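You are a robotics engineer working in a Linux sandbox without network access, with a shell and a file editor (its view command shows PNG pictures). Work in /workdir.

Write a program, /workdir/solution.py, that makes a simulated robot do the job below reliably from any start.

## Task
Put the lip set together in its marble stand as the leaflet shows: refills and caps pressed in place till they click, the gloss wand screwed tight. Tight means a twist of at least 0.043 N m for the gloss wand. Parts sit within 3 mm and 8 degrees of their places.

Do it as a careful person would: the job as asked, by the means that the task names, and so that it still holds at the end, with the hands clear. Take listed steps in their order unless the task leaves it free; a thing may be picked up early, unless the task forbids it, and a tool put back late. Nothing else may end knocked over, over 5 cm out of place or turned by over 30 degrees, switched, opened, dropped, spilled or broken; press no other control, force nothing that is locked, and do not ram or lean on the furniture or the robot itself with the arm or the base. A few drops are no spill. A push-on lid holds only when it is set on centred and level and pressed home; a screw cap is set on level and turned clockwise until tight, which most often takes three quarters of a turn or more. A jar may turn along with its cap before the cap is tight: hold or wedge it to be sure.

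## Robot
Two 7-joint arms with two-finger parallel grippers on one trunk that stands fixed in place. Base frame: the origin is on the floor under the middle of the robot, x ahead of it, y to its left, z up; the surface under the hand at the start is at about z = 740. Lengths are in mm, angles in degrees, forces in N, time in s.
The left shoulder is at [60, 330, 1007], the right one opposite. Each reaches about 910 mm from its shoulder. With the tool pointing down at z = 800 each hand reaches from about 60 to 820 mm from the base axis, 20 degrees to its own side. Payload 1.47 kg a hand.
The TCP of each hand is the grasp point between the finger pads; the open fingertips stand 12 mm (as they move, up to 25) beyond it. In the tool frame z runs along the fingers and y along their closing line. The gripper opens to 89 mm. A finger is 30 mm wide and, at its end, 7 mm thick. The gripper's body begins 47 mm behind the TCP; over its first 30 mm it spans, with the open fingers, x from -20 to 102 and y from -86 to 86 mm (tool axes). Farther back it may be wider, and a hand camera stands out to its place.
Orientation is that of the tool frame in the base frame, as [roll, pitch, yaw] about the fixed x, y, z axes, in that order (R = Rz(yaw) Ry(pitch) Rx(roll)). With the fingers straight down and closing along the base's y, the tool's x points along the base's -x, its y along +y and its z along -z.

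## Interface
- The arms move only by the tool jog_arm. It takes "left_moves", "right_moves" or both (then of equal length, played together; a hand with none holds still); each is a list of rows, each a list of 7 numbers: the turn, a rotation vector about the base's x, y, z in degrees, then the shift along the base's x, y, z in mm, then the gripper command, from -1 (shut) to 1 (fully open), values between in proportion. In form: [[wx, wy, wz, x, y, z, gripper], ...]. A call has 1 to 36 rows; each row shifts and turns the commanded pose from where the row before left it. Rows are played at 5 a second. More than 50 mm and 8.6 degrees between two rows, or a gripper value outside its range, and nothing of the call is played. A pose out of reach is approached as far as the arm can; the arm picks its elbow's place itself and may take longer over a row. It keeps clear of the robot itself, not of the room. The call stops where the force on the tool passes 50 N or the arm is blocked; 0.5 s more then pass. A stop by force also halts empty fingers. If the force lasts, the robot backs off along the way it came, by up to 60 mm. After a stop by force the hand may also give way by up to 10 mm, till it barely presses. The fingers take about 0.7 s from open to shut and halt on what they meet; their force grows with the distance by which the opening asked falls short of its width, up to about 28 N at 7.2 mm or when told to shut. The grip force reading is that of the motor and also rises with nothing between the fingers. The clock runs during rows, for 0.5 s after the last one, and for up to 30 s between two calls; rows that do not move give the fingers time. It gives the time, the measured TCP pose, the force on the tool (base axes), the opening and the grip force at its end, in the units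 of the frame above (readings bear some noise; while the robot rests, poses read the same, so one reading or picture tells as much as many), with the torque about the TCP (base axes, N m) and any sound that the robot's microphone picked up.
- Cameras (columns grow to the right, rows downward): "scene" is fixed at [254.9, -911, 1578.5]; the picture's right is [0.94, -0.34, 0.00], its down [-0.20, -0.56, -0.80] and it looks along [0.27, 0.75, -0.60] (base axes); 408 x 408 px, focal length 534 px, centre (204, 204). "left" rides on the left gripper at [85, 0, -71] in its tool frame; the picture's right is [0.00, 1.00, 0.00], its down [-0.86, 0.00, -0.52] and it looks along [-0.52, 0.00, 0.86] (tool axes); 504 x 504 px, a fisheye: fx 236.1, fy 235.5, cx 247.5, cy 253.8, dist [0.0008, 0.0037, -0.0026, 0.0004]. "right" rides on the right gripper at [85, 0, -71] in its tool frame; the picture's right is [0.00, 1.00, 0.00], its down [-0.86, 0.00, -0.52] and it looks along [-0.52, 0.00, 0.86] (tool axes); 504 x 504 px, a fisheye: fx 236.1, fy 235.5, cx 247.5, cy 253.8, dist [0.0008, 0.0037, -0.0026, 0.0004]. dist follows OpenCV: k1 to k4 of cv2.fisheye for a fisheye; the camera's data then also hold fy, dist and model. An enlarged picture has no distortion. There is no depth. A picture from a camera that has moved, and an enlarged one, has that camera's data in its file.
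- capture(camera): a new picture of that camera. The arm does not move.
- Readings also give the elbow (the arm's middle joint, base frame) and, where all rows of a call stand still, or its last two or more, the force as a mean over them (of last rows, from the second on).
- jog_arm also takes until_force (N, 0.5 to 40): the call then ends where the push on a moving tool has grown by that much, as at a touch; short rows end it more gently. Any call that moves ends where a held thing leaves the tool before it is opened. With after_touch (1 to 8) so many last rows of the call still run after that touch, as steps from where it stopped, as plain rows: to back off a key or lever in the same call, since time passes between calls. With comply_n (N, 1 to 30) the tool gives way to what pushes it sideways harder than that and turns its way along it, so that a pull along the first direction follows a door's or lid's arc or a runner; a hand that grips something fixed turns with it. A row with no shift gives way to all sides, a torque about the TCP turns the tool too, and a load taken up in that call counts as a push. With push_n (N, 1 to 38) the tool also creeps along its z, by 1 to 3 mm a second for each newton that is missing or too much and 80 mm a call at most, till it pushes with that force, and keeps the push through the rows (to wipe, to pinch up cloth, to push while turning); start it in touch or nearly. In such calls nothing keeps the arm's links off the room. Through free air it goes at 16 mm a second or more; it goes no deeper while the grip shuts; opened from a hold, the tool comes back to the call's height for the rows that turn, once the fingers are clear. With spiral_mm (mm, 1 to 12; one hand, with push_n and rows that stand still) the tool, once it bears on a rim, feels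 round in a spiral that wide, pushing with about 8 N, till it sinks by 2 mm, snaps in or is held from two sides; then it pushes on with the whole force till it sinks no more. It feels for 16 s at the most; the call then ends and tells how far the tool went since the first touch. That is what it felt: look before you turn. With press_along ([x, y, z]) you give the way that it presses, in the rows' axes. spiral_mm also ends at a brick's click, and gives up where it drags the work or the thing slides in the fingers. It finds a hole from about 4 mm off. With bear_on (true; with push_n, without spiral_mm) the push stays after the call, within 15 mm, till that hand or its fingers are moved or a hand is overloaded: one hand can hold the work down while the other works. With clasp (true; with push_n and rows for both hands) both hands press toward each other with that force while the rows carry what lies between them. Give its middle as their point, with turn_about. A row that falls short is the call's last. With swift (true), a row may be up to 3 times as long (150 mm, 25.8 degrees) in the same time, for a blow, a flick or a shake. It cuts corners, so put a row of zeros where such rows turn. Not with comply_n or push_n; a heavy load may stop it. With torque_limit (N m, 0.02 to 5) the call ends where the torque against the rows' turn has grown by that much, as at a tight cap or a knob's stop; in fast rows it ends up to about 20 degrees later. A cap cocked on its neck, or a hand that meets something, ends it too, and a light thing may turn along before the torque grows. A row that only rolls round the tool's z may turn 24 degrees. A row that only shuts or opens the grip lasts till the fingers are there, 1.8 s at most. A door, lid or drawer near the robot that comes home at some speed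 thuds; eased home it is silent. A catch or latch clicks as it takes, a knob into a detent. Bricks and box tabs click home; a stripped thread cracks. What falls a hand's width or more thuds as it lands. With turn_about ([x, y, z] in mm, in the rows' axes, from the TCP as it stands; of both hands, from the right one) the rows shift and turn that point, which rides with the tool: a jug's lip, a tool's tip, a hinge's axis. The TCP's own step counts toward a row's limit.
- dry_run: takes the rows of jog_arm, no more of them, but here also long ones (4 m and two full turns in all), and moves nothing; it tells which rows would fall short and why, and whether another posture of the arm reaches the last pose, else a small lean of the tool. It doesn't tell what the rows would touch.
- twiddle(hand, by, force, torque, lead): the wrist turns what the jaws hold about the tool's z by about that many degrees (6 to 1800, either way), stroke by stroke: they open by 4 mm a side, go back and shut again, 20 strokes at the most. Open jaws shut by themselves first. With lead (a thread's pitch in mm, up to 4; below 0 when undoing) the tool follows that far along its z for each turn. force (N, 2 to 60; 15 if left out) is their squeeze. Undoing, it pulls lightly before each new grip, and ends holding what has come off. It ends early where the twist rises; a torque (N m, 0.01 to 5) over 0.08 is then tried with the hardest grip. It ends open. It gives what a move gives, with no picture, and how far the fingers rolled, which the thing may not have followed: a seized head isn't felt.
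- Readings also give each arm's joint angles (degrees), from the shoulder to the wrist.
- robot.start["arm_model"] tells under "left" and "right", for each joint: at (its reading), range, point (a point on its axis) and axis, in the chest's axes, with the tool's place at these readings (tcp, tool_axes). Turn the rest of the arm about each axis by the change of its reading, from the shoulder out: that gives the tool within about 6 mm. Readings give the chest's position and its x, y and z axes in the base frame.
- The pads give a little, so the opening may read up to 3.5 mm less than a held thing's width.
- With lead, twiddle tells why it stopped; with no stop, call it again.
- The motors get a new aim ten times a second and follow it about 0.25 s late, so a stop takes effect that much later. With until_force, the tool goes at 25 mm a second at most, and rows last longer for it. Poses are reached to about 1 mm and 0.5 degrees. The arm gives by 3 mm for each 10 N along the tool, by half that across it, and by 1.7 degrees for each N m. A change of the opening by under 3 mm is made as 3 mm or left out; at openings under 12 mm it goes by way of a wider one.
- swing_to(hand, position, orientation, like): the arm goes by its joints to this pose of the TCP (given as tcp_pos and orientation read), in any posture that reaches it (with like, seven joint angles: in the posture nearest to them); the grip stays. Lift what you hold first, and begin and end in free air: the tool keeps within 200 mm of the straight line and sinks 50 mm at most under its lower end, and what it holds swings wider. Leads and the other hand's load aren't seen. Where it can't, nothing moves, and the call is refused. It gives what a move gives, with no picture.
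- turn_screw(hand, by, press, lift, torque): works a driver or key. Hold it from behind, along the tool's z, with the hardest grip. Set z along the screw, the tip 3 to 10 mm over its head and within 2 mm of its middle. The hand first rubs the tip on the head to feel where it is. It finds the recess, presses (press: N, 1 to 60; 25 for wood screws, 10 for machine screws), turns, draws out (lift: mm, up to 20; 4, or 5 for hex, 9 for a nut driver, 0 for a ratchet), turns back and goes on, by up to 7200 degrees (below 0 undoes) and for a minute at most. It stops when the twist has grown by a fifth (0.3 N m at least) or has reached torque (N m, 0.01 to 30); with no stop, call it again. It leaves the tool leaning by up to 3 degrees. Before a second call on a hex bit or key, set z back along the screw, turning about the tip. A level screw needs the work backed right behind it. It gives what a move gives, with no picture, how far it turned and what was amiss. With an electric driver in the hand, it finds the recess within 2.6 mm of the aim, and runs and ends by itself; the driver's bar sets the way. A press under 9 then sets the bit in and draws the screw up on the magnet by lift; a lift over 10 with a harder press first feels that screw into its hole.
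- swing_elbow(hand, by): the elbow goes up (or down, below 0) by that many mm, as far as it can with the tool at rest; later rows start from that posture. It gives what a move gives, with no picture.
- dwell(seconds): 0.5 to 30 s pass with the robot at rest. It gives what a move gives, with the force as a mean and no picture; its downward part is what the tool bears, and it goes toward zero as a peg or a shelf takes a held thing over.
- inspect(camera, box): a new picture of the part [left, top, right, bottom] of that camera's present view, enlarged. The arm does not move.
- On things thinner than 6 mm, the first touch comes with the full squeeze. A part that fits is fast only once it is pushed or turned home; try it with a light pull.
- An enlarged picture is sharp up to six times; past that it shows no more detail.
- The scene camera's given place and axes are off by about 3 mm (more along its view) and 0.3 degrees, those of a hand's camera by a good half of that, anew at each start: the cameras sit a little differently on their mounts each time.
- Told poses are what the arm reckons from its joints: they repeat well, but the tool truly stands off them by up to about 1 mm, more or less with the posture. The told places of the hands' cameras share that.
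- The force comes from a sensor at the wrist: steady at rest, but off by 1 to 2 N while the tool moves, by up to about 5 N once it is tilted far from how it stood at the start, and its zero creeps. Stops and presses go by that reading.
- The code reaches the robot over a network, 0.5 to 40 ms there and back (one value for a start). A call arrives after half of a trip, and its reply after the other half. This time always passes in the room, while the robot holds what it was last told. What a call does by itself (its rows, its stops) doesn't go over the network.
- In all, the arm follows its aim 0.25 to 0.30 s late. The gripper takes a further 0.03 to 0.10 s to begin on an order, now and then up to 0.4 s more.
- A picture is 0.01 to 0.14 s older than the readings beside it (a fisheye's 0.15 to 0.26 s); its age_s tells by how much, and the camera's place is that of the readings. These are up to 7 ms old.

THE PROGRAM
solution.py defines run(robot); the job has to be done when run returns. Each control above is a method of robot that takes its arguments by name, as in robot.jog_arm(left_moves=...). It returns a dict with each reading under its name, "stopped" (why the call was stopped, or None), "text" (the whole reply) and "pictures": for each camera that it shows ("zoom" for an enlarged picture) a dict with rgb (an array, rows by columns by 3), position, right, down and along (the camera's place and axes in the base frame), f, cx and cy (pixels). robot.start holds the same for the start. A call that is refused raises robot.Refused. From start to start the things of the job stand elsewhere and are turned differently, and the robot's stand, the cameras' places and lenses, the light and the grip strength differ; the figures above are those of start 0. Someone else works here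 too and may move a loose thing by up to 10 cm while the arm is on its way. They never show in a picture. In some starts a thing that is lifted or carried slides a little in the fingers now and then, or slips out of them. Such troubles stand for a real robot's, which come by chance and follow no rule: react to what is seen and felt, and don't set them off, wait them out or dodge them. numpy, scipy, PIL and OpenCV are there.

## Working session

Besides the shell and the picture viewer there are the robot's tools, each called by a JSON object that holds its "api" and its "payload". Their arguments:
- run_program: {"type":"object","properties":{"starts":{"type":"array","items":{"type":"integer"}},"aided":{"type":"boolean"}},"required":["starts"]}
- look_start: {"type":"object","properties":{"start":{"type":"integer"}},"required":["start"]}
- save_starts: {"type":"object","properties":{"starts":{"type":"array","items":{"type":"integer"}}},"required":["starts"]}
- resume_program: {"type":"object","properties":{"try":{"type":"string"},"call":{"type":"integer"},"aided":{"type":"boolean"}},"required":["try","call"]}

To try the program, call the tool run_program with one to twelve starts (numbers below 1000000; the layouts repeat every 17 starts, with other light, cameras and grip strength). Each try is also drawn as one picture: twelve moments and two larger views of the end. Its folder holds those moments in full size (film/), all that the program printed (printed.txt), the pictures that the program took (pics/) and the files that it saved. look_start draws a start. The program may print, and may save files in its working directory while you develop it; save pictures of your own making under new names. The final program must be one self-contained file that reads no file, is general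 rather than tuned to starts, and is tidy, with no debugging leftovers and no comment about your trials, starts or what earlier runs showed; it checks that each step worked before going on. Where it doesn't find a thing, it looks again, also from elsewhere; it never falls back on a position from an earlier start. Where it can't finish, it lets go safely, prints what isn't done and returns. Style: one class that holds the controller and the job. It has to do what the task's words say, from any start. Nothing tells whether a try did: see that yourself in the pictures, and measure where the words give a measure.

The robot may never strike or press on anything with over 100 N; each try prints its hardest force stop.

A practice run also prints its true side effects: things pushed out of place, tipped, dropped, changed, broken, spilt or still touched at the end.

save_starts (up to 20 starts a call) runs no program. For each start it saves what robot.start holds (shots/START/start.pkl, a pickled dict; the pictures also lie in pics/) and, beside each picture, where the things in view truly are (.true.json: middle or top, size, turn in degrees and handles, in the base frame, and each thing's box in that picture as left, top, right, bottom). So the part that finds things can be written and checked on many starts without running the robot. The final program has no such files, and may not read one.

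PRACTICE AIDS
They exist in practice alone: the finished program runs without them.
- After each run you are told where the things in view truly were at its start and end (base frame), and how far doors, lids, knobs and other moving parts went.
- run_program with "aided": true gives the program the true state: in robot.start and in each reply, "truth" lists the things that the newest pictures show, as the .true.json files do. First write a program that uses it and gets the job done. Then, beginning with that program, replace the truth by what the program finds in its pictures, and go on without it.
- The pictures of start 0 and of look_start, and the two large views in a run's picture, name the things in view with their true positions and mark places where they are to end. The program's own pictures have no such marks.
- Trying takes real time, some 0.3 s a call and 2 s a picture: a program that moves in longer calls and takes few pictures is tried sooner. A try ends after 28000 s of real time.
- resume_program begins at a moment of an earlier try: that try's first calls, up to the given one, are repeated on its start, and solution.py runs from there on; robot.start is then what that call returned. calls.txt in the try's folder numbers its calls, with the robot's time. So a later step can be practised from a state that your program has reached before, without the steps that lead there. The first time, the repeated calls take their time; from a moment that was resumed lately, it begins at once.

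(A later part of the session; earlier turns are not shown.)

```bash
cd /workdir && cat src/a3_fit.py src/a4_holds.py
```

```text
# Each colour, relative to the wood: the ends of its streak in (log red / green, log blue / green),
# the streak's width, and the range of its log brightness.

SHADES = {'wood': ((-0.02, 0.04), (0.03, -0.03), 0.04, (-0.45, 0.6)),
          'grey': ((-0.17, 0.3), (-0.1, 0.17), 0.04, (-0.45, 0.9)),
          'black': ((-0.19, 0.31), (0.01, -0.01), 0.05, (-3, -0.6)),
          'pink': ((0.06, 0.36), (0.21, 0.27), 0.055, (-0.7, 0.8)),
          'orange': ((0.22, -0.01), (0.35, -0.07), 0.06, (-0.55, 0.5)),
          'red': ((0.55, 0.3), (1.1, 0.33), 0.11, (-1.8, 0.3)),
          'plum': ((0.17, 0.53), (0.5, 0.77), 0.07, (-1.8, 0.4)),
          'gold': ((-0.02, -0.15), (0.22, -0.5), 0.065, (-0.8, 0.8))}


def colour_evidence(rgb, wood):
    """For each colour an image that runs from -1 (another colour) to 1 (this one)."""
    smooth = cv2.GaussianBlur(rgb.astype(np.float32), (0, 0), 0.6)
    red, green, blue = np.moveaxis(np.log((smooth + 8) / (wood + 8)), -1, 0)
    brightness, distances = (red + green + blue) / 3, {}
    # A channel that is clipped may truly be any higher.
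    slack = np.moveaxis(np.float32(smooth > 250), -1, 0)
    for colour, (start, end, width, (darkest, brightest)) in SHADES.items():
        off = np.inf
        for shade in np.linspace(start, end, 5, dtype=np.float32):
            misses = [(shade[0] - red + green, slack[0]), (shade[1] - blue + green, slack[2])]
            off = np.minimum(off, sum((miss - np.clip(miss, -slack[1], own)) ** 2 for miss, own in misses))
        excess = brightness - np.clip(brightness, darkest, brightest)
        distances[colour] = np.sqrt(off / width ** 2 + (excess / 0.1) ** 2)
    evidence = {}
    for colour, distance in distances.items():
        rival = np.min([distances[pale] for pale in ('wood', 'grey', 'pink') if pale != colour], 0)
        evidence[colour] = np.clip(np.minimum(rival, 2.8) - distance, -1, 1).astype(np.float32)
    # Gold may glint white, black may mirror grey, and a hole need not be dark.
    evidence['black'] = np.maximum(evidence['black'], np.minimum(evidence['grey'], 0))
    evidence['gold'] = np.maximum(evidence['gold'], np.clip(5 * (brightness - 0.5), -1, 0).astype(np.float32))
    evidence['hole'] = np.clip(-5 * (brightness + 0.25), -0.3, 1).astype(np.float32)
    return evidence


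def votes_for(colour, views, height):
    """A map of how well the pictures agree on a colour at some height over the table, from 0 to 2."""
    points = np.dstack([MAP, np.full(MAP.shape[:2], TABLE + height)])
    votes, voters = 0, 1.0
    for view in views:
        pixels = project(view, points)
        shown = np.linalg.norm(points - view.pose[:3, 3], axis=2) < sample(view.unclaimed, pixels)
        votes, voters = votes + shown * (sample(view.evidence[colour], pixels) + 1), voters + shown
    return votes / voters


def nudged(poses, steps, pivot):
    """Poses shifted and turned by steps (x, y, z and a rotation vector) about a point of their own."""
    centre = shift(*np.moveaxis(apply(poses, pivot[None])[..., 0, :], -1, 0))
    steps = np.moveaxis(steps, -1, 0)
    return shift(*steps[:3]) @ centre @ turn(*steps[3:]) @ inv(centre) @ poses


def colour_match(thing, poses, views, only=None):
    """How much of the thing's surface, in square mm, the pictures confirm at each pose, and of how much."""
    points, areas, colours = (column[thing.surface[2] == only] if only else column for column in thing.surface)
    points, areas = apply(poses, points), areas @ np.swapaxes(poses[:, :3, :3], 1, 2)
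    score, total = 0, 1e-6
    for view in views:
        sight = view.pose[:3, 3] - points
        distance = np.sqrt(np.einsum('npi,npi->np', sight, sight))
        pixels = project(view, points)
        usual = view.pose[2, 3] - TABLE
        weight = np.maximum(np.einsum('npi,npi->np', areas, sight), 0) * usual ** 2 / distance ** 3
        weight *= distance < sample(view.unclaimed, pixels)
        for colour in set(colours):
            chosen = colours == colour
            score = score + (weight[:, chosen] * sample(view.evidence[colour], pixels[:, chosen])).sum(1)
        total = total + weight.sum(1)
    return score, total


def freedom(spread, axes=np.eye(3)):
    """The six steps that a pose is in doubt by: `spread` along and round the given axes."""
    return np.kron(np.eye(2), axes.T) * np.array(spread, float)[:, None]


def match_colours(thing, poses, views, basis):
    """Improves several guesses side by side by shrinking random steps; gives the best and its score."""
    random, pivot = np.random.default_rng(0), np.array([0, 0, thing.height / 2])
    for stage in range(9):
        steps = random.normal(size=(len(poses), max(24, 160 // len(poses)), 6)) @ basis * 0.72 ** stage
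        steps[:, 0] = 0
        tries = nudged(poses[:, None], steps, pivot)
        scores = colour_match(thing, tries.reshape(-1, 4, 4), views)[0].reshape(len(poses), -1)
        order = np.argsort(-scores.max(1))[:max(4, int(0.6 * len(poses)))]
        poses = tries[order, scores.argmax(1)[order]]
    return poses[0], scores.max()


def edge_lines(thing, eye):
    """Points on a thing's rims and on its contours as seen from the eye, and the directions of these lines."""
    lines, spacing = [], min(thing.size / 40, 2.5)
    for solid in thing.solids + thing.holes:
        for ring in solid.rings[solid.sharp]:
            points, normals, _ = outline(solid, ring, spacing)
            lines.append((points, np.cross((0, 0, 1), normals)))
    for solid in thing.solids:
        for low, high in zip(solid.rings, solid.rings[1:]):
            heights = np.arange(low[0] + spacing / 2, high[0], spacing) if low[1] == high[1] else []
            for side in (-1, 1):
                point = np.array([solid.x, 0.0])
                for _ in range(4):
                    normal = side * unit((eye[:2] - point)[::-1] * (1, -1))
                    point = (solid.x, 0) + np.sign(normal) * (low[1:3] - low[3]) + low[3] * normal
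                points = np.c_[np.tile(point, (len(heights), 1)), heights]
                lines.append((points, 0 * points + (0, 0, 1)))
    return joined(*lines)


def visible_edges(thing, pose, view):
    eye = apply(inv(pose), view.pose[None, :3, 3])[0]
    points, directions = edge_lines(thing, eye)
    beams = points + unit(eye - points) * np.arange(0.7, 70, 1.5)[:, None, None]
    hidden = (within(thing.solids, beams, -0.1) & ~within(thing.holes, beams, 0.1)).any(0)
    depth = sample(view.depth, project(view, apply(pose, points))[None])[0]
    shown = ~hidden & (np.linalg.norm(points - eye, axis=1) < depth)
    return points[shown], directions[shown]


def edge_profiles(thing, pose, views, reach, moves):
    """Across each expected edge: the contrast within `reach` mm, and how each move shifts the edge."""
    offsets, profiles = np.linspace(-reach, reach, 41), []
    for view in views:
        points, directions = visible_edges(thing, pose, view)
        if len(points) == 0:
            continue
        placed = apply(pose, points)
        pixels = project(view, placed)
        across = unit(project(view, apply(pose, points + 0.1 * directions)) - pixels)[:, ::-1] * (1, -1)
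        zoom = view.focal[0] / np.linalg.norm(placed - view.pose[:3, 3], axis=1)
        places = pixels[:, None] + (across * zoom[:, None])[:, None] * offsets[:, None]
        slope = sum(sample(image, places) * across[:, axis, None, None] for axis, image in enumerate(view.slopes))
        effects = ((project(view, apply(moves, points)) - pixels) * across).sum(2) / zoom
        profiles.append((np.linalg.norm(slope, axis=2), effects.T))
    return (offsets, *joined(*profiles)) if profiles else (offsets, [], [])


def match_edges(thing, pose, views, basis):
    """Draws a pose onto the pictures' edges; gives it and the share of the expected edges found there."""
    random, pivot, gone = np.random.default_rng(0), np.array([0, 0, thing.height / 2]), np.zeros(6)
    spread = np.linalg.norm(basis, axis=1)
    widest = 2.5 * max(*spread[:3], np.radians(max(spread[3:])) * thing.size / 3)
    for reach in (widest, widest / 2, 1.0, 0.6, 0.5):
        offsets, contrast, effects = edge_profiles(thing, pose, views, reach, nudged(pose, 0.01 * basis, pivot))
        if len(contrast) < 30:
            return pose, 0.0
        effects, strength, rows = effects / 0.01, contrast / (contrast + 0.02), np.arange(len(contrast))
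        peaks = (contrast > np.roll(contrast, 1, 1)) & (contrast >= np.roll(contrast, -1, 1)) & (contrast > 0.008)
        peaks[:, [0, -1]] = False
        step = np.zeros(6)
        if reach > 1:
            width = np.eye(6) * reach / widest
            for _ in range(10):
                tries = step + random.normal(size=(300, 6)) @ width
                columns = np.interp(tries @ effects.T, offsets, np.arange(len(offsets)))
                scores = sample(strength, np.stack(np.broadcast_arrays(columns, rows), -1)).mean(1)
                best = tries[np.argsort(0.002 * ((tries + gone) ** 2).sum(1) - scores)[:25]]
                step, width = best.mean(0), np.linalg.cholesky(1.3 * np.cov(best.T) + 1e-6 * np.eye(6)).T
        else:
            column = (peaks * strength * np.exp(-(offsets / reach) ** 2)).argmax(1)
            weight, found = (peaks * strength)[rows, column], offsets[column]
            for _ in range(6):
                trust = weight / (1 + ((effects @ step - found) / 0.15) ** 2) / 0.4 ** 2
                step = np.linalg.solve(effects.T * trust @ effects + np.eye(6), effects.T @ (trust * found) - gone)
        pose, gone = nudged(pose, step @ basis, pivot), gone + step
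    return pose, np.mean((weight > 0) & (np.abs(effects @ step - found) < 0.3))


def fit(thing, views, poses, rough, fine, doubt=0.0):
    """The best pose near the given ones, by colours and then by edges, and how well it fits, up to about 1."""
    pose = poses if rough is None else match_colours(thing, poses.reshape(-1, 4, 4), views, rough)[0]
    poses, supports = zip(*[match_edges(thing, pose, [view], fine) for view in views])
    pose = mean_pose(poses)
    # The pale trays show fewer of their edges than the parts do.
    support = np.mean(supports) / (0.83 if thing.colour == 'grey' else 1)
    colour = np.divide(*colour_match(thing, pose[None], views))[0]
    gold = np.divide(*colour_match(thing, pose[None], views, 'gold'))[0] if thing.kind in ('case', 'cap') else 0.5
    quality = support * max(1 - ((1 - colour) / 1.6) ** 3, 0.8 * thing.examined) + 0.12 * (gold - 0.5)
    return Record(pose=pose, support=support, colour=colour, gold=gold, quality=quality - doubt)


def best_fit(thing, views, trials, enough=GOOD_FIT):
    """The pose from the first trial that fits well enough, else from the best; None if none fits."""
    fits = []
    for trial in trials:
        fits.append(fit(thing, views, *trial))
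        if fits[-1].quality > enough:
            break
    best = max(fits, key=lambda found: found.quality)
    return best.pose if best.quality > FAIR_FIT else None


# Holds

def finger_gap(thing, pose, tools):
    """How far the fingers, shut on a part or just open, stay above its lowest point."""
    fingers = joined(finger_boxes(thing.how.width), finger_boxes(thing.how.width + 14))
    return lowest(fingers, tools) - lowest(thing.boxes, pose)


def holds_for(part, start, goal, berth):
    """For each side and slant the best tool pose on a part that is to go from one pose to another.

    Gives these holds in the part's frame, their costs and how far above the goal each has to let go.
    """
    how, tip, found = part.how, fingertip(part.how.width), []
    across, along = combinations(np.arange(-24, 25, 2), np.arange(-10, part.height + 10, 1.5))
    lines = [0] if how.round else np.multiply([-0.35, 0, 0.35], how.width)
    band = np.transpose(combinations(lines, [0], np.arange(*how.band) + 0.5))
    sides = np.arange(0, 360, 15 if how.round and upright(start) else 90)
    for slant in range(-180, 180, 15):
        holds = shift(across, 0, along) @ pointing(0, slant) @ shift(z=-tip)
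        x, _, z = np.moveaxis(apply(inv(holds), band), -1, 0)
        touched = (np.abs(x) < 13) & (z < tip - 1.5) & (z > tip - 35)
        contact = touched.sum(1) / len(lines)
        depth = tip - apply(inv(holds), np.outer([0, part.height], UP))[..., 2].min(1)
        quality = 2 * np.maximum(18 - contact, 0) + 0.1 * depth + 0.3 * np.abs((x * touched).sum(1)) / (touched.sum(1) + 1)
        firm = (contact >= 7) & (depth < 55)
        for side in sides if firm.any() else []:
            turned = turn(z=side) @ holds[firm]
            if min(lean(start @ turned[0]), lean(goal @ turned[0])) < 100:
                continue
            short = np.maximum(berth.sunk + 2.5 - finger_gap(part, goal, goal @ turned), 0)
            usable = (finger_gap(part, start, start @ turned) > 2.5) & (short <= berth.drop)
            cost = np.where(usable, quality[firm] + (short > 0) * (25 + short), np.inf)
            if usable.any():
                found.append((turned[cost.argmin()], cost.min(), short[cost.argmin()]))
    return [np.array(column) for column in zip(*found)]


def squared(part, pose):
    """A part's pose in the tool frame, once the shut fingers have centred it and lined it up."""
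    if part.how.round:
        pose = rolled(pose, np.cross((0, 1, 0), pose[:3, 2]))
    facing = pose[:3, np.abs(pose[1, :2]).argmax()]
    steps = np.degrees(np.cross(facing * np.sign(facing[1]), (0, 1, 0)))
    return nudged(pose, np.r_[0, -middle(part, pose)[1], 0, steps], UP * part.height / 2)
```

```bash
cd /workdir && cat src/b_init.py src/c_motion.py src/d_camera.py
```

```text
class LipSetJob:
    """Finds the parts with the hand cameras and assembles them."""

    def __init__(self, robot):
        self.robot = robot
        self.state = robot.start
        self.sounds = []
        self.working = None
        self.tabletop = None
        self.arms = {hand: self.load_arm(hand) for hand in HANDS}
        self.aim = {hand: self.tool(hand) for hand in HANDS}
        self.grip = {hand: 1.0 for hand in HANDS}
        self.cameras = {hand: self.load_camera(hand) for hand in HANDS}
        self.things = {name: new_thing(name, kind, colour) for name, kind, colour in THINGS}

    def where(self, thing):
        """A thing's pose; its own record counts from the hand or the thing that carries it."""
        if thing.hand:
            return self.tool(thing.hand) @ thing.pose
        return thing.pose if thing.parent is None else self.where(thing.parent) @ thing.pose

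    def load(self, hand):
        return next((thing for thing in self.things.values() if thing.hand == hand), None)

    def note(self, thing, pose, parent=None, hand=None):
        thing.parent, thing.hand, thing.pose = parent, hand, np.eye(4)
        if parent or hand:
            pose = inv(self.where(thing)) @ pose
        thing.pose = pose

    def taker(self, part):
        return self.things[SEATS[part.name][0]]

    def seat(self, part):
        """The berth that a part is to end in, with the poses, alike but for a turn, that it may have there."""
        poses = shift(*SEATS[part.name][1]) @ turn(z=np.arange(0, 360, 15 if part.how.round else 90))
        return Record(parent=self.taker(part), poses=poses, sunk=part.how.sunk, drop=part.how.drop)

    def poses_at(self, berth):
        return berth.poses if berth.parent is None else self.where(berth.parent) @ berth.poses

    def base_of(self, thing):
        return self.base_of(thing.parent) if thing.parent else thing

    def family(self, thing):
        """The thing and all that it carries."""
        return [thing] + [member for other in self.things.values() if other.parent is thing
                          for member in self.family(other)]

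    # Arm model

    def load_arm(self, hand):
        start = self.robot.start
        chest = pose_from(start['chest position'], np.transpose(start['chest axes']))
        model = start['arm_model'][hand]
        axes = np.array(model['axis']) @ chest[:3, :3].T
        tool = chest @ pose_from(model['tcp'], np.transpose(model['tool_axes']))
        tool[:3, :3] = Rotation.from_matrix(tool[:3, :3]).as_matrix()
        return Record(at=np.array(model['at']), limits=np.array(model['range']), tool=tool,
                      axes=axes / np.linalg.norm(axes, axis=1, keepdims=True),
                      points=apply(chest, np.array(model['point'])))

    def forward(self, hand, joints):
        """Tool poses, joint axes and joint places for a stack of joint angles."""
        arm = self.arms[hand]
        carried, axes, points = shift(np.zeros(len(joints))), [], []
        for axis, point, angles in zip(arm.axes, arm.points, (joints - arm.at).T):
            axes.append(carried[:, :3, :3] @ axis)
            points.append(carried[:, :3, :3] @ point + carried[:, :3, 3])
            carried = carried @ shift(*point) @ turn(*np.outer(axis, angles)) @ shift(*-point)
        return carried @ arm.tool, np.stack(axes, 1), np.stack(points, 1)

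    def inverse(self, hand, poses, near=None):
        """Joint angles for each pose, elbow up or `near` given ones, and what they have to spare."""
        arm = self.arms[hand]
        if near is None:
            toward = poses[:, :3, 3] - WRIST_BACK * poses[:, :3, 2] - arm.points[0]
            joints, elbow = np.tile([0.0, 30, 0, 90, 0, 70, 0], (len(poses), 1)), 0
            joints[:, 0] = np.degrees(np.arctan2(toward[:, 1], toward[:, 0])) * arm.axes[0, 2]
            tools, axes, _ = self.forward(hand, joints)
            roll = np.einsum('nji,nj->ni', tools[:, :3, :3], poses[:, :3, 0])
            joints[:, 6] = np.degrees(np.arctan2(roll[:, 1], roll[:, 0])) * (axes[:, 6] * tools[:, :3, 2]).sum(1)
        else:
            joints = near + np.zeros((len(poses), 7))
            elbow = self.forward(hand, joints)[1][:, 3, 2]
        for _ in range(24):
            tools, axes, points = self.forward(hand, joints)
            turns, shifts = difference(tools, poses)
            error = np.c_[shifts / 300, np.radians(turns), 0.3 * (elbow - axes[:, 3, 2])]
            elbow_roll = 0.3 * np.cross(axes, axes[:, 3:4])[..., 2:] * (np.arange(7) < 3)[:, None]
            jacobian = np.concatenate([np.cross(axes, tools[:, None, :3, 3] - points) / 300, axes, elbow_roll], 2)
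            damped = jacobian.transpose(0, 2, 1) @ jacobian + 0.002 * np.eye(7)
            step = (jacobian @ np.linalg.solve(damped, error[..., None]))[..., 0]
            joints += np.degrees(step / np.maximum(1, np.abs(step).max(1, keepdims=True) / 0.5))
        if near is None:
            joints = (joints + 180) % 360 - 180
        spare_turn = np.minimum(joints - arm.limits[:, 0], arm.limits[:, 1] - joints).min(1) - 10
        spare_reach = 636 - np.linalg.norm(points[:, 5] - arm.points[0], axis=1)
        found = np.abs(error[:, :6]).max(1) < 0.005
        return joints, np.where(found, np.minimum(spare_turn, spare_reach), -1)

    def joints(self, hand):
        return np.array(self.state[f'{hand}_joint angles'], float)

    def tool(self, hand):
        rotation = Rotation.from_euler('xyz', self.state[f'{hand}_orientation'], degrees=True)
        return pose_from(self.state[f'{hand}_tcp_pos'], rotation.as_matrix())

    def opening(self, hand):
        return self.state[f'{hand}_width']

    # Free room

    def obstacles(self, without=(), floor=TABLE):
        """Everything that is known to stand on the table, and all below the floor."""
        return joined(boxes_from([(200, 1500, -1500, 1500, TABLE - 100, floor)]),
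                      *[(self.where(thing) @ thing.boxes[0], thing.boxes[1]) for thing in self.things.values()
                        if thing.pose is not None and not thing.hand and thing not in without])

    def room(self, poses, opening, obstacles, load=None):
        """The room left round the hand and its load at each pose."""
        own, halves = hand_boxes(opening)
        if load:
            own, halves = joined((own, halves), (load.pose @ load.boxes[0], load.boxes[1]))
        return np.concatenate([gap((poses[first:first + 200, None] @ own, halves), obstacles)
                               for first in range(0, len(poses), 200)])

    def arm_room(self, hand, joints, obstacles):
        """The room left round the forearm and the wrist."""
        points = self.forward(hand, joints)[2]
        centres = np.stack([points[:, 3] + share * (points[:, 5] - points[:, 3]) for share in (0, 0.35, 0.7, 1)], 1)
        return gap((shift(*np.moveaxis(centres, -1, 0)), np.full((4, 3), 60.0)), obstacles)

    # Moves

    def call(self, control, **arguments):
        self.state = getattr(self.robot, control)(**arguments)
        self.sounds.append(str(self.state.get('heard', '')))
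        return not self.state['stopped']

    def rows(self, hand, poses):
        chain = np.concatenate([self.aim[hand][None], poses])
        turns, shifts = difference(chain[:-1], chain[1:])
        rows = np.c_[turns, shifts, np.full(len(poses), self.grip[hand])].tolist()
        return [{f'{hand}_moves': rows[first:first + 36]} for first in range(0, len(rows), 36)]

    def follow(self, hand, poses, **options):
        """Takes the tool through the poses, one a row. False if something stopped it."""
        done = all(self.call('jog_arm', **rows, **options) for rows in self.rows(hand, poses))
        strayed = apart(self.tool(hand), poses[-1])[1] > 8
        gave_way = 'push_n' in options or 'comply_n' in options
        self.aim[hand] = poses[-1] if done and not strayed and not gave_way else self.tool(hand)
        return done

    def slide(self, hand, goal, step=20.0, **options):
        """Moves the tool in a straight line, by at most `step` a row."""
        start = self.aim[hand]
        rotation, offset = difference(start, goal)
        count = int(max(np.linalg.norm(rotation) / 6, np.linalg.norm(offset) / step)) + 1
        shares = np.arange(1, count + 1) / count
        poses = turn(*np.outer(rotation, shares)) @ pose_from((0, 0, 0), start[:3, :3])
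        poses[:, :3, 3] = start[:3, 3] + np.outer(shares, offset)
        return self.follow(hand, poses, **options)

    def rise(self, hand, by, **options):
        return self.slide(hand, shift(z=by) @ self.aim[hand], **options)

    def settle(self, hand, goal, **options):
        """Slides to a pose and takes out what the arm falls short by."""
        if not self.slide(hand, goal, 10, **options):
            return False
        for _ in range(2):
            rotation, offset = difference(self.tool(hand), goal)
            if np.linalg.norm(offset[:2]) > 0.25:
                self.slide(hand, shift(*offset) @ self.aim[hand])
        return True

    def set_opening(self, hand, opening):
        grip = np.clip(2 * opening / FULL_OPENING - 1, -1, 1)
        if grip != self.grip[hand]:
            self.grip[hand] = grip
            self.follow(hand, self.aim[hand][None])

    def lifted(self, hand, poses, by):
        """The poses raised, and drawn toward the shoulder where they would leave the arm's reach."""
        def wrist(tools):
            return tools[..., :3, 3] - WRIST_BACK * tools[..., :3, 2] - self.arms[hand].points[0]
        raised = shift(z=by) @ poses
        reach = np.maximum(np.linalg.norm(wrist(poses), axis=-1), 640)
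        offset = wrist(raised)
        allowed = np.sqrt(np.maximum(reach ** 2 - offset[..., 2] ** 2, 1))
        excess = np.maximum(1 - allowed / np.linalg.norm(offset[..., :2], axis=-1), 0)
        return shift(-excess * offset[..., 0], -excess * offset[..., 1]) @ raised

    def swing(self, hand, goal, joints):
        angles = Rotation.from_matrix(goal[:3, :3]).as_euler('xyz', degrees=True)
        try:
            done = self.call('swing_to', hand=hand, position=goal[:3, 3].tolist(), orientation=angles.tolist(),
                             like=joints.tolist())
        except self.robot.Refused:
            return False
        self.aim[hand] = goal if done else self.tool(hand)
        return done

    def travel(self, hand, goal):
        """Takes the hand to a pose by its joints, going up first and down last as far as that needs."""
        self.clear_way(hand)
        obstacles = self.obstacles(floor=OVERHEAD)
        for height in (0, 40, 80, 130, 200, 280):
            ends = np.array([self.aim[hand], goal])
            ends = self.lifted(hand, ends, np.maximum(ends[:, 2, 3].min() + height - ends[:, 2, 3], 0))
            first = self.inverse(hand, ends[:1], self.joints(hand))[0][0]
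            last = self.inverse(hand, ends[1:], self.inverse(hand, goal[None])[0])[0][0]
            tools = self.forward(hand, np.linspace(first, last, 30))[0]
            if self.room(tools, self.opening(hand), obstacles, self.load(hand)).min() < 25:
                continue
            if self.reposition(hand, ends[0]) and self.swing(hand, ends[1], last):
                return self.reposition(hand, goal)
            if self.state['stopped']:
                break
        return False

    def carry(self, hand, goal):
        """Takes the held part to a tool pose gently, and no higher than the things on its way demand."""
        part, start = self.load(hand), self.aim[hand]
        first = self.inverse(hand, start[None], self.joints(hand))[0][0]
        last = self.inverse(hand, goal[None])[0][0] if apart(start, goal)[0] > 20 else first
        last = self.inverse(hand, goal[None], last)[0][0]
        count = int(max(apart(start, goal)[1] / 16, np.abs(last - first).sum() / 12, apart(start, goal)[0] / 4)) + 2
        path = self.forward(hand, np.linspace(first, last, count))[0]
        path[[0, -1]] = start, goal
        feet = np.linspace(*[middle(part, pose @ part.pose) for pose in (start, goal)], count)
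        path[:, :3, 3] += feet - middle(part, path @ part.pose)
        levels, obstacles = np.arange(0, 200, 8), self.obstacles()
        blocked = [self.room(shift(z=level) @ path, part.how.width, obstacles, part) < 12 for level in levels]
        needed = (np.array(blocked) * (levels + 8)[:, None]).max(0)
        heights = (needed - 10 * np.abs(np.subtract.outer(range(count), range(count)))).max(1)
        path = self.lifted(hand, path, heights)
        if not self.slide(hand, shift(z=min(heights[0], 62)) @ start, 8) or not self.slide(hand, path[0]):
            return False
        if any(self.robot.dry_run(**rows).get(f'{hand} hand would fall short')
               for rows in self.rows(hand, path[::count // 36 + 1])):
            return self.travel(hand, goal)
        return self.follow(hand, path[1:]) and self.reposition(hand, goal)

    def reposition(self, hand, goal):
        return apart(self.aim[hand], goal)[1] < 1 or self.slide(hand, goal, 30)

    def clear_way(self, hand):
        """Sends the other arm out to its side."""
        other = next(name for name in HANDS if name != hand)
        if self.working != hand:
            self.working = other
            self.park(other)
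            self.working = hand

    def park(self, hand):
        side = HANDS[hand]
        goal = shift(330, 520 * side, TABLE + 310) @ pointing(180 + 30 * side, 0)
        if apart(self.aim[hand], goal)[1] > 10:
            self.travel(hand, goal)

    # Pictures

    def load_camera(self, hand):
        """Where a camera sits on its hand, and how it renders the table's wood."""
        picture = self.robot.start['pictures'][hand]
        axes = Rotation.from_matrix(np.transpose([picture['right'], picture['down'], picture['along']]))
        view = view_of(picture, pose_from(picture['position'], axes.as_matrix()))
        x, y = combinations(np.arange(380, 640, 10), np.arange(60, 400, 10) * HANDS[hand])
        wood = np.median(sample(view.rgb, project(view, np.c_[x, y, 0 * x + TABLE])[None])[0], 0)
        return Record(lens=view, mount=inv(self.tool(hand)) @ view.pose, wood=wood)

    def calibrate(self, hand):
        """Corrects a camera's place on its hand by where it shows the open fingers."""
        views = [self.picture(hand, apply(self.tool(hand), corners(boxes_from([(-15, 15, y, y, -26, 12)]), 4)))
                 for y in (-48, 48)]
        expected = views[0].tool @ pose_from((0, 0, 0), [[0, 1, 0], [0, 0, 1], [1, 0, 0]])
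        fingers = new_thing('fingers', 'fingers', 'black')
        seen, support = match_edges(fingers, expected, views, freedom((2.5, 2.5, 2.5, 0, 0, 0)))
        if support > 0.35:
            self.cameras[hand].mount = inv(views[0].tool) @ expected @ inv(seen) @ views[0].pose

    def picture(self, hand, points=None):
        """The hand camera's whole view, or the part that holds some points enlarged."""
        self.call('dwell', seconds=0.5)
        camera = self.cameras[hand]
        if points is None:
            return self.develop(hand, self.robot.capture(camera=hand)['pictures'][hand])
        camera.lens.pose = self.tool(hand) @ camera.mount
        pixels = project(camera.lens, points)
        half = np.clip(np.ptp(pixels, axis=0).max() / 2, 42, 115)
        centre = np.clip((pixels.min(0) + pixels.max(0)) / 2, half, len(camera.lens.rgb) - half)
        box = np.r_[centre - half, centre + half].round().astype(int).tolist()
        return self.develop(hand, self.robot.inspect(camera=hand, box=box)['pictures']['zoom'])

    def close_up(self, hand, thing, margin):
        return self.picture(hand, apply(self.where(thing), corners(thing.boxes, margin)))

    def develop(self, hand, picture):
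        """A picture with what the fits work on: its viewpoint, its colours and its slopes."""
        camera = self.cameras[hand]
        view = view_of(picture, self.tool(hand) @ camera.mount)
        view.tool, view.opening = self.tool(hand), self.opening(hand)
        view.evidence = colour_evidence(view.rgb, camera.wood)
        smooth = cv2.GaussianBlur(np.sqrt(view.rgb / camera.wood.mean()).astype(np.float32), (0, 0), 1.1)
        view.slopes = [cv2.Sobel(smooth, -1, *order, scale=1 / 8) for order in ((1, 0), (0, 1))]
        view.depth = np.full(view.rgb.shape[:2], 2000, np.float32)
        return view

    def go_and_face(self, point, distance, toward, hands=HANDS, target=None):
        """Brings a hand to where its camera sees the point from about the direction `toward`."""
        obstacles = self.obstacles(floor=OVERHEAD)
        screens = self.obstacles(without=self.family(target) if target else ())
        headings, tilts, extras = combinations(np.arange(0, 360, 20), (-25, -10, 0, 10, 25, 40), (0, 45))
        poses = shift(*point) @ pointing(headings, tilts) @ shift(z=-distance - extras)
        roomy = self.room(poses, FULL_OPENING, obstacles) > 26
        choices = []
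        for hand in hands:
            joints, spare = self.inverse(hand, poses)
            sight = unit((poses @ self.cameras[hand].mount)[:, :3, 3] - point)
            hidden = ray_lengths(point, sight, screens).min(0) < distance
            cost = (np.degrees(np.arccos(np.clip(sight @ unit(np.array(toward, float)), -1, 1))) + 60 * hidden
                    + 0.03 * np.abs(joints - self.joints(hand)).max(1) + 12 * (hand != self.working) + 0.2 * extras)
            usable = roomy & (spare > 0) & (self.arm_room(hand, joints, obstacles) > 10)
            choices += [(cost[i], hand, poses[i]) for i in np.flatnonzero(usable)]
        for _, hand, pose in sorted(choices, key=lambda choice: choice[0])[:3]:
            if self.travel(hand, pose):
                self.set_opening(hand, FULL_OPENING)
                return hand
        return None
```

```bash
cd /workdir && cat src/e_see.py src/f_plan.py
```

```text
    # Seeing

    def prepare(self, views, thing, without=()):
        """Notes in each picture how far it sees past everything else that is known."""
        others = [other for other in self.things.values()
                  if other.sure and other.pose is not None and other not in (thing, *without)]
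        for view in views:
            size = len(view.rgb)
            pixels = np.transpose(combinations(*[np.arange(1.5, size, 4)] * 2))[:, ::-1]
            eye, lines = view.pose[:3, 3], sight_lines(view, pixels)
            own, halves = joined(finger_boxes(view.opening), housing_boxes())
            blind = np.isfinite(ray_lengths(eye, lines, (view.tool @ own[:-1], halves[:-1])).min(0))
            if view.fisheye:
                blind |= (lines @ view.pose[:3, 2] < 0.52) | (lines @ view.tool[:3, 0] < -0.8)
            depth, claimed = np.where(blind, 0, 2000.0), blind.copy()
            if view.fisheye and self.tabletop is not None:
                landing = eye[:2] + lines[:, :2] * (eye[2] - TABLE) / np.maximum(-lines[:, 2:], 1e-3)
                claimed |= sample(self.tabletop, (landing[None] - MAP_CORNER) / MAP_CELL)[0] < 1
            for other in others:
                lengths = ray_lengths(eye, lines, (self.where(other) @ other.boxes[0], other.boxes[1])).min(0)
                depth = np.minimum(depth, lengths + 3)
                if not (other.kind in ('stand', 'holder') and thing.how and (thing.examined or thing.parent)):
                    claimed |= np.isfinite(lengths)
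            view.depth, view.unclaimed = (
                cv2.resize(cv2.erode(image.reshape(size // 4, -1).astype(np.float32), None), (size, size),
                           interpolation=cv2.INTER_NEAREST) for image in (depth, depth * ~claimed))

    def resting_poses(self, thing, spot):
        """The ways in which a thing can rest on the table, or on a tray there, with its middle over a spot."""
        headings, level = np.arange(0, 360, 30), TABLE
        if thing.kind == 'leaflet':
            poses = turn(z=[-110, -90, -70]) @ turn(x=-36)
        elif thing.how is None:
            poses = turn(z=headings)
        else:
            ends = turn(z=[0, 30, 60]) @ turn(y=[[0], [180]])
            poses = np.r_[ends.reshape(-1, 4, 4), turn(z=headings) @ turn(y=90)]
            for tray in (self.things['stand'], self.things['holder']):
                base = tray.solids[:1]
                if tray.pose is not None and within(base, apply(inv(tray.pose), np.array([[*spot, TABLE + 8]])))[0]:
                    level = TABLE + base[0].rings[-1, 0]
        poses = poses @ shift(z=-thing.height / 2)
        return shift(*spot, level - lowest(thing.boxes, poses)) @ poses

    def find_tabletop(self, views):
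        """Maps the table's top, so that nothing beside it is taken for a part."""
        self.prepare(views, self.things['leaflet'])
        wood = cv2.morphologyEx(np.uint8(votes_for('wood', views, 0) > 0.8), cv2.MORPH_OPEN, np.ones((7, 7)))
        largest = max(cv2.findContours(wood, cv2.RETR_EXTERNAL, cv2.CHAIN_APPROX_SIMPLE)[0], key=cv2.contourArea)
        corners = cv2.boxPoints(cv2.minAreaRect(largest)).astype(np.int32)
        self.tabletop = cv2.erode(cv2.fillConvexPoly(np.zeros(wood.shape, np.float32), corners, 1), np.ones((7, 7)))

    def likely_spots(self, thing, views, count):
        """The places on the table over which the pictures agree best on the thing's colour."""
        heights = [60] if thing.kind == 'leaflet' else [12, 35]
        votes = np.max([cv2.GaussianBlur(votes_for(thing.colour, views, height), (0, 0), thing.size / 30)
                        for height in heights], 0) * self.tabletop
        spots = []
        while len(spots) < count and (not spots or votes.max() > 0.15):
            spots.append(MAP[np.unravel_index(votes.argmax(), votes.shape)])
            votes[np.linalg.norm(MAP - spots[-1], axis=2) < 0.7 * thing.size] = 0
        return spots

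    def guesses(self, thing, views):
        """Where wide pictures may show a thing, the likeliest pose first."""
        self.prepare(views, thing, self.family(thing))
        basis = freedom((thing.size / 7, thing.size / 7, 0, 0, 0, 12))
        starts = [self.resting_poses(thing, spot) for spot in self.likely_spots(thing, views, 3)]
        found = [match_colours(thing, poses, views, basis) for poses in starts]
        found += [match_colours(thing, home[None], views, basis / 5) for _, home in self.homes(thing)]
        poses = []
        for pose, score in sorted(found, key=lambda guess: -guess[1]):
            if score > 0 and all(np.linalg.norm(middle(thing, pose) - middle(thing, other)) > 20 for other in poses):
                poses.append(pose)
        if thing.examined and not thing.how:
            return [pose @ turn(z=180 * (pose[:3, 0] @ thing.pose[:3, 0] < 0)) for pose in poses]
        return poses

    def homes(self, thing):
        """The things that are made to carry a part, each with the part's pose there."""
        places = [('holder', STOCK[thing.name])] if thing.name in STOCK else []
        if thing.how and (self.taker(thing).kind == 'stand' or self.taker(thing).fast):
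            places.append(SEATS[thing.name])
        return [(self.things[name], self.where(self.things[name]) @ shift(*place)) for name, place in places
                if self.things[name].pose is not None]

    def bearer(self, thing, pose):
        """The thing that carries a part at this pose, if it sits there as it should."""
        for bearer, home in self.homes(thing):
            offset = inv(home) @ pose
            leeway = 2 if thing.fast else 1
            if (np.hypot(*offset[:2, 3]) < 7 * leeway and lean(offset) < 8 * leeway
                    and -3 * leeway < offset[2, 3] < thing.how.loose + 3 * leeway):
                return bearer
        return None

    def survey(self, places):
        """Wide pictures from above of places on the table."""
        views = []
        for x, y in places:
            hand = self.go_and_face(np.array([x, y, TABLE]), 300, UP, sorted(HANDS, reverse=y < 0)[:1])
            hand = hand or self.go_and_face(np.array([x, y, TABLE]), 300, UP)
            if hand:
                views.append(self.picture(hand))
        return views

    def take_stock(self):
        """Gets a first idea of where everything is."""
        for hand in HANDS:
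            self.calibrate(hand)
        views = [self.develop(hand, self.robot.start['pictures'][hand]) for hand in HANDS]
        views += self.survey(OVERVIEW)
        self.find_tabletop(views)
        holder = self.things['holder']
        for thing in self.things.values():
            if thing.name not in STOCK:
                thing.pose = next(iter(self.guesses(thing, views)), None)
            elif holder.pose is not None:
                self.note(thing, holder.pose @ shift(*STOCK[thing.name]), holder)
        for thing in self.things.values():
            thing.sure = thing.how is None or thing.name in STOCK

    def recognise(self, thing, views):
        """Settles a thing's pose from close views, whichever way round it lies. False if it is not in them."""
        self.prepare(views, thing)
        pose = self.where(thing)
        near, level = freedom((4, 4, 0, 0, 0, 10)), freedom((1.5, 1.5, 1, 0.3, 0.3, 3))
        if thing.how is None:
            trials = [(pose @ turn(z=yaw), near, level) for yaw in ((0,) if thing.examined else (0, 180))]
            pose = best_fit(thing, views, trials, enough=np.inf)
        else:
            resting = np.r_[pose[None], self.resting_poses(thing, middle(thing, pose)[:2])]
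            trials = [(home @ shift(z=height), None, level) for _, home in self.homes(thing)
                      for height in {0, thing.how.loose} if apart(home, pose)[1] < 15]
            trials += [(start, near, level) for start in (pose, pose @ shift(z=thing.height) @ turn(y=180))]
            if upright(pose) and not thing.how.round:
                trials += [(pose @ turn(z=yaw), freedom((3, 3, 0, 0, 0, 0)), level) for yaw in range(0, 90, 15)]
            trials += [(resting, freedom((9, 9, 0, 0, 0, 15)), level),
                       (resting, freedom((9, 9, 8, 18, 18, 18)), freedom((1.5, 1.5, 1.5, 3, 3, 3)), 0.12)]
            pose = best_fit(thing, views, trials)
        thing.sure = pose is not None
        if thing.sure:
            pose = rolled(pose, UP) if thing.how and thing.how.round and not upright(pose) else pose
            self.note(thing, pose, self.bearer(thing, pose))
            thing.examined = True
        return thing.sure

    def refit(self, hand, thing):
        """Sharpens a thing's pose by one look from where the hand is. False if it is not about there."""
        before, views = self.where(thing), [self.close_up(hand, thing, 4)]
        self.prepare(views, thing)
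        if thing.hand:
            closing = self.tool(hand)[:3, 1]
            fine = freedom((0.8, 0.3, 1.5, 0.3, 1.5, 0.3), np.transpose([np.cross(closing, UP), closing, UP]))
            trials = [(shift(z=-slide) @ before, None, fine) for slide in (0, 3, 6, -3, 9)]
        else:
            fine = freedom((1.5, 1.5, 1, 0.4, 0.4, 2))
            trials = [(before, None, fine), (before, freedom((4, 4, 0, 0, 0, 4)), fine)]
        pose = best_fit(thing, views, trials)
        if pose is None:
            return False
        if thing.parent:
            base = self.base_of(thing)
            base.pose = shift(*(middle(thing, pose) - middle(thing, before))[:2]) @ base.pose
        pose = rolled(pose, before[:3, 0]) if thing.how and thing.how.round else pose
        self.note(thing, pose, thing.parent, thing.hand)
        return True

    def examine(self, thing):
        """Looks closely from two sides at a thing, and at what it stands in."""
        subjects = [self.base_of(thing), thing] if thing.parent else [thing]
        pose = self.where(thing)
        way = self.where(subjects[0])[:2, 1] if upright(pose) else pose[:2, 2]
        pictures = []
        for side in (1, -1):
            hand = self.go_and_face(middle(thing, pose), 115, (*side * way, 1.3), target=thing)
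            if hand:
                pictures.append([self.close_up(hand, subject, 15) for subject in subjects])
        return bool(pictures) and all(map(self.recognise, subjects, zip(*pictures)))

    def locate(self, thing):
        """Makes sure where a thing is. If it has gone, searches near its last place, then the whole table."""
        searches = [OVERVIEW, np.add(OVERVIEW, (-70, 0)) * (1, 1.8)]
        if thing.pose is not None:
            if self.examine(thing):
                return True
            if thing.parent and self.locate(self.base_of(thing)) and self.examine(thing):
                return True
            searches.insert(0, self.where(thing)[:2, 3] + [(-60, -70), (-60, 70)])
        for places in searches:
            for pose in self.guesses(thing, self.survey(places))[:3]:
                self.note(thing, pose)
                if self.examine(thing):
                    return True
        return False

    # Planning

    def effort(self, hand, part, tools):
        """What it costs to grip or let go of a part at each tool pose, and the joint angles there."""
        _, first, index = np.unique(tools.reshape(len(tools), -1).round(2) + 0.0, axis=0,
                                    return_index=True, return_inverse=True)
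        tools, obstacles = tools[first], self.obstacles(without=self.family(part))
        joints, spare = self.inverse(hand, tools)
        spare = np.minimum(spare, self.inverse(hand, shift(z=65) @ tools, joints)[1])
        fits, roomy = (self.room(tools, part.how.width + extra, obstacles) > 1 for extra in (8, 20))
        cost = 0.15 * (180 - lean(tools)) + 0.5 * np.maximum(20 - spare, 0) + 10 * ~roomy
        cost[~fits | (spare <= 0) | (self.arm_room(hand, joints, obstacles) < 10)] = np.inf
        return cost[index.ravel()], joints[index.ravel()]

    def plan(self, part, start, berth):
        """The hand and the hold that take a part from a pose to a berth most easily, or None."""
        goals, plans = self.poses_at(berth), []
        options = holds_for(part, start, goals[0], berth)
        for hand in HANDS if options else ():
            pick_costs, pick_joints = self.effort(hand, part, start @ options[0])
            usable = np.isfinite(pick_costs)
            if not usable.any():
                continue
            holds, hold_costs, shorts = (column[usable] for column in options)
            tools = shift(z=shorts)[:, None] @ goals @ holds[:, None]
            costs, joints = self.effort(hand, part, tools.reshape(-1, 4, 4))
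            turning = np.abs(joints.reshape(len(holds), -1, 7) - pick_joints[usable, None]).max(2)
            totals = (costs.reshape(turning.shape) + 0.03 * turning).min(1) + hold_costs + pick_costs[usable]
            plans.append(Record(hand=hand, hold=holds[totals.argmin()], berth=berth,
                                cost=totals.min() + 3 * (hand != self.working)))
        return min((plan for plan in plans if np.isfinite(plan.cost)), key=lambda plan: plan.cost, default=None)

    def free_spots(self, part):
        """Roomy places on the table that both hands reach, the nearest to the part first."""
        spots = shift(*combinations(np.arange(400, 640, 40), np.arange(-200, 201, 40)), TABLE + 30)
        room = gap((spots[:, None], np.array([[1.0, 1, 1]])), self.obstacles(self.family(part), floor=TABLE - 99))
        cost = np.linalg.norm(spots[:, :2, 3] - self.where(part)[:2, 3], axis=1) - 6 * np.minimum(room, 100)
        return spots[np.argsort(cost)[:3], :2, 3]

    def plan_detour(self, part):
        """A plan that sets a part down on the table where it is easier to take on, or None."""
        start = self.where(part)
        attitudes = [turn(z=heading) @ turn(y=90) @ turn(z=roll)
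                     for heading in (180, 0, 90, 270, 135, 225, 45, 315) for roll in (0, 90, 180, 270)]
        if part.kind != 'wand':
            attitudes = [turn(z=heading) for heading in (0, 30, 60, 90, 180, 270)] + attitudes
        for spot in self.free_spots(part):
            for attitude in attitudes:
                if attitude[2, :3] @ start[2, :3] < -0.1:
                    continue
                pose = attitude @ shift(z=-part.height / 2)
                pose = shift(*spot, TABLE - lowest(part.boxes, pose)) @ pose
                plan = self.plan(part, start, Record(parent=None, poses=pose[None], sunk=0, drop=0))
                if plan and self.plan(part, pose, self.seat(part)):
                    return plan
        return None

    def shortfall(self, part, goal, berth):
        """How far above its goal the held part has to be let go, for the fingers' sake."""
        return max(berth.sunk + 1.5 - finger_gap(part, goal, goal @ inv(part.pose)), 0)

    def easiest_goal(self, part, berth):
        """The number of the berth's pose that the held part reaches most easily, or None."""
        goals = self.poses_at(berth)
        short = self.shortfall(part, goals[0], berth)
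        costs, joints = self.effort(part.hand, part, shift(z=short) @ goals @ inv(part.pose))
        costs += 0.05 * np.abs(joints - self.joints(part.hand)).max(1)
        return costs.argmin() if np.isfinite(costs.min()) and short < berth.drop + 4 else None
```

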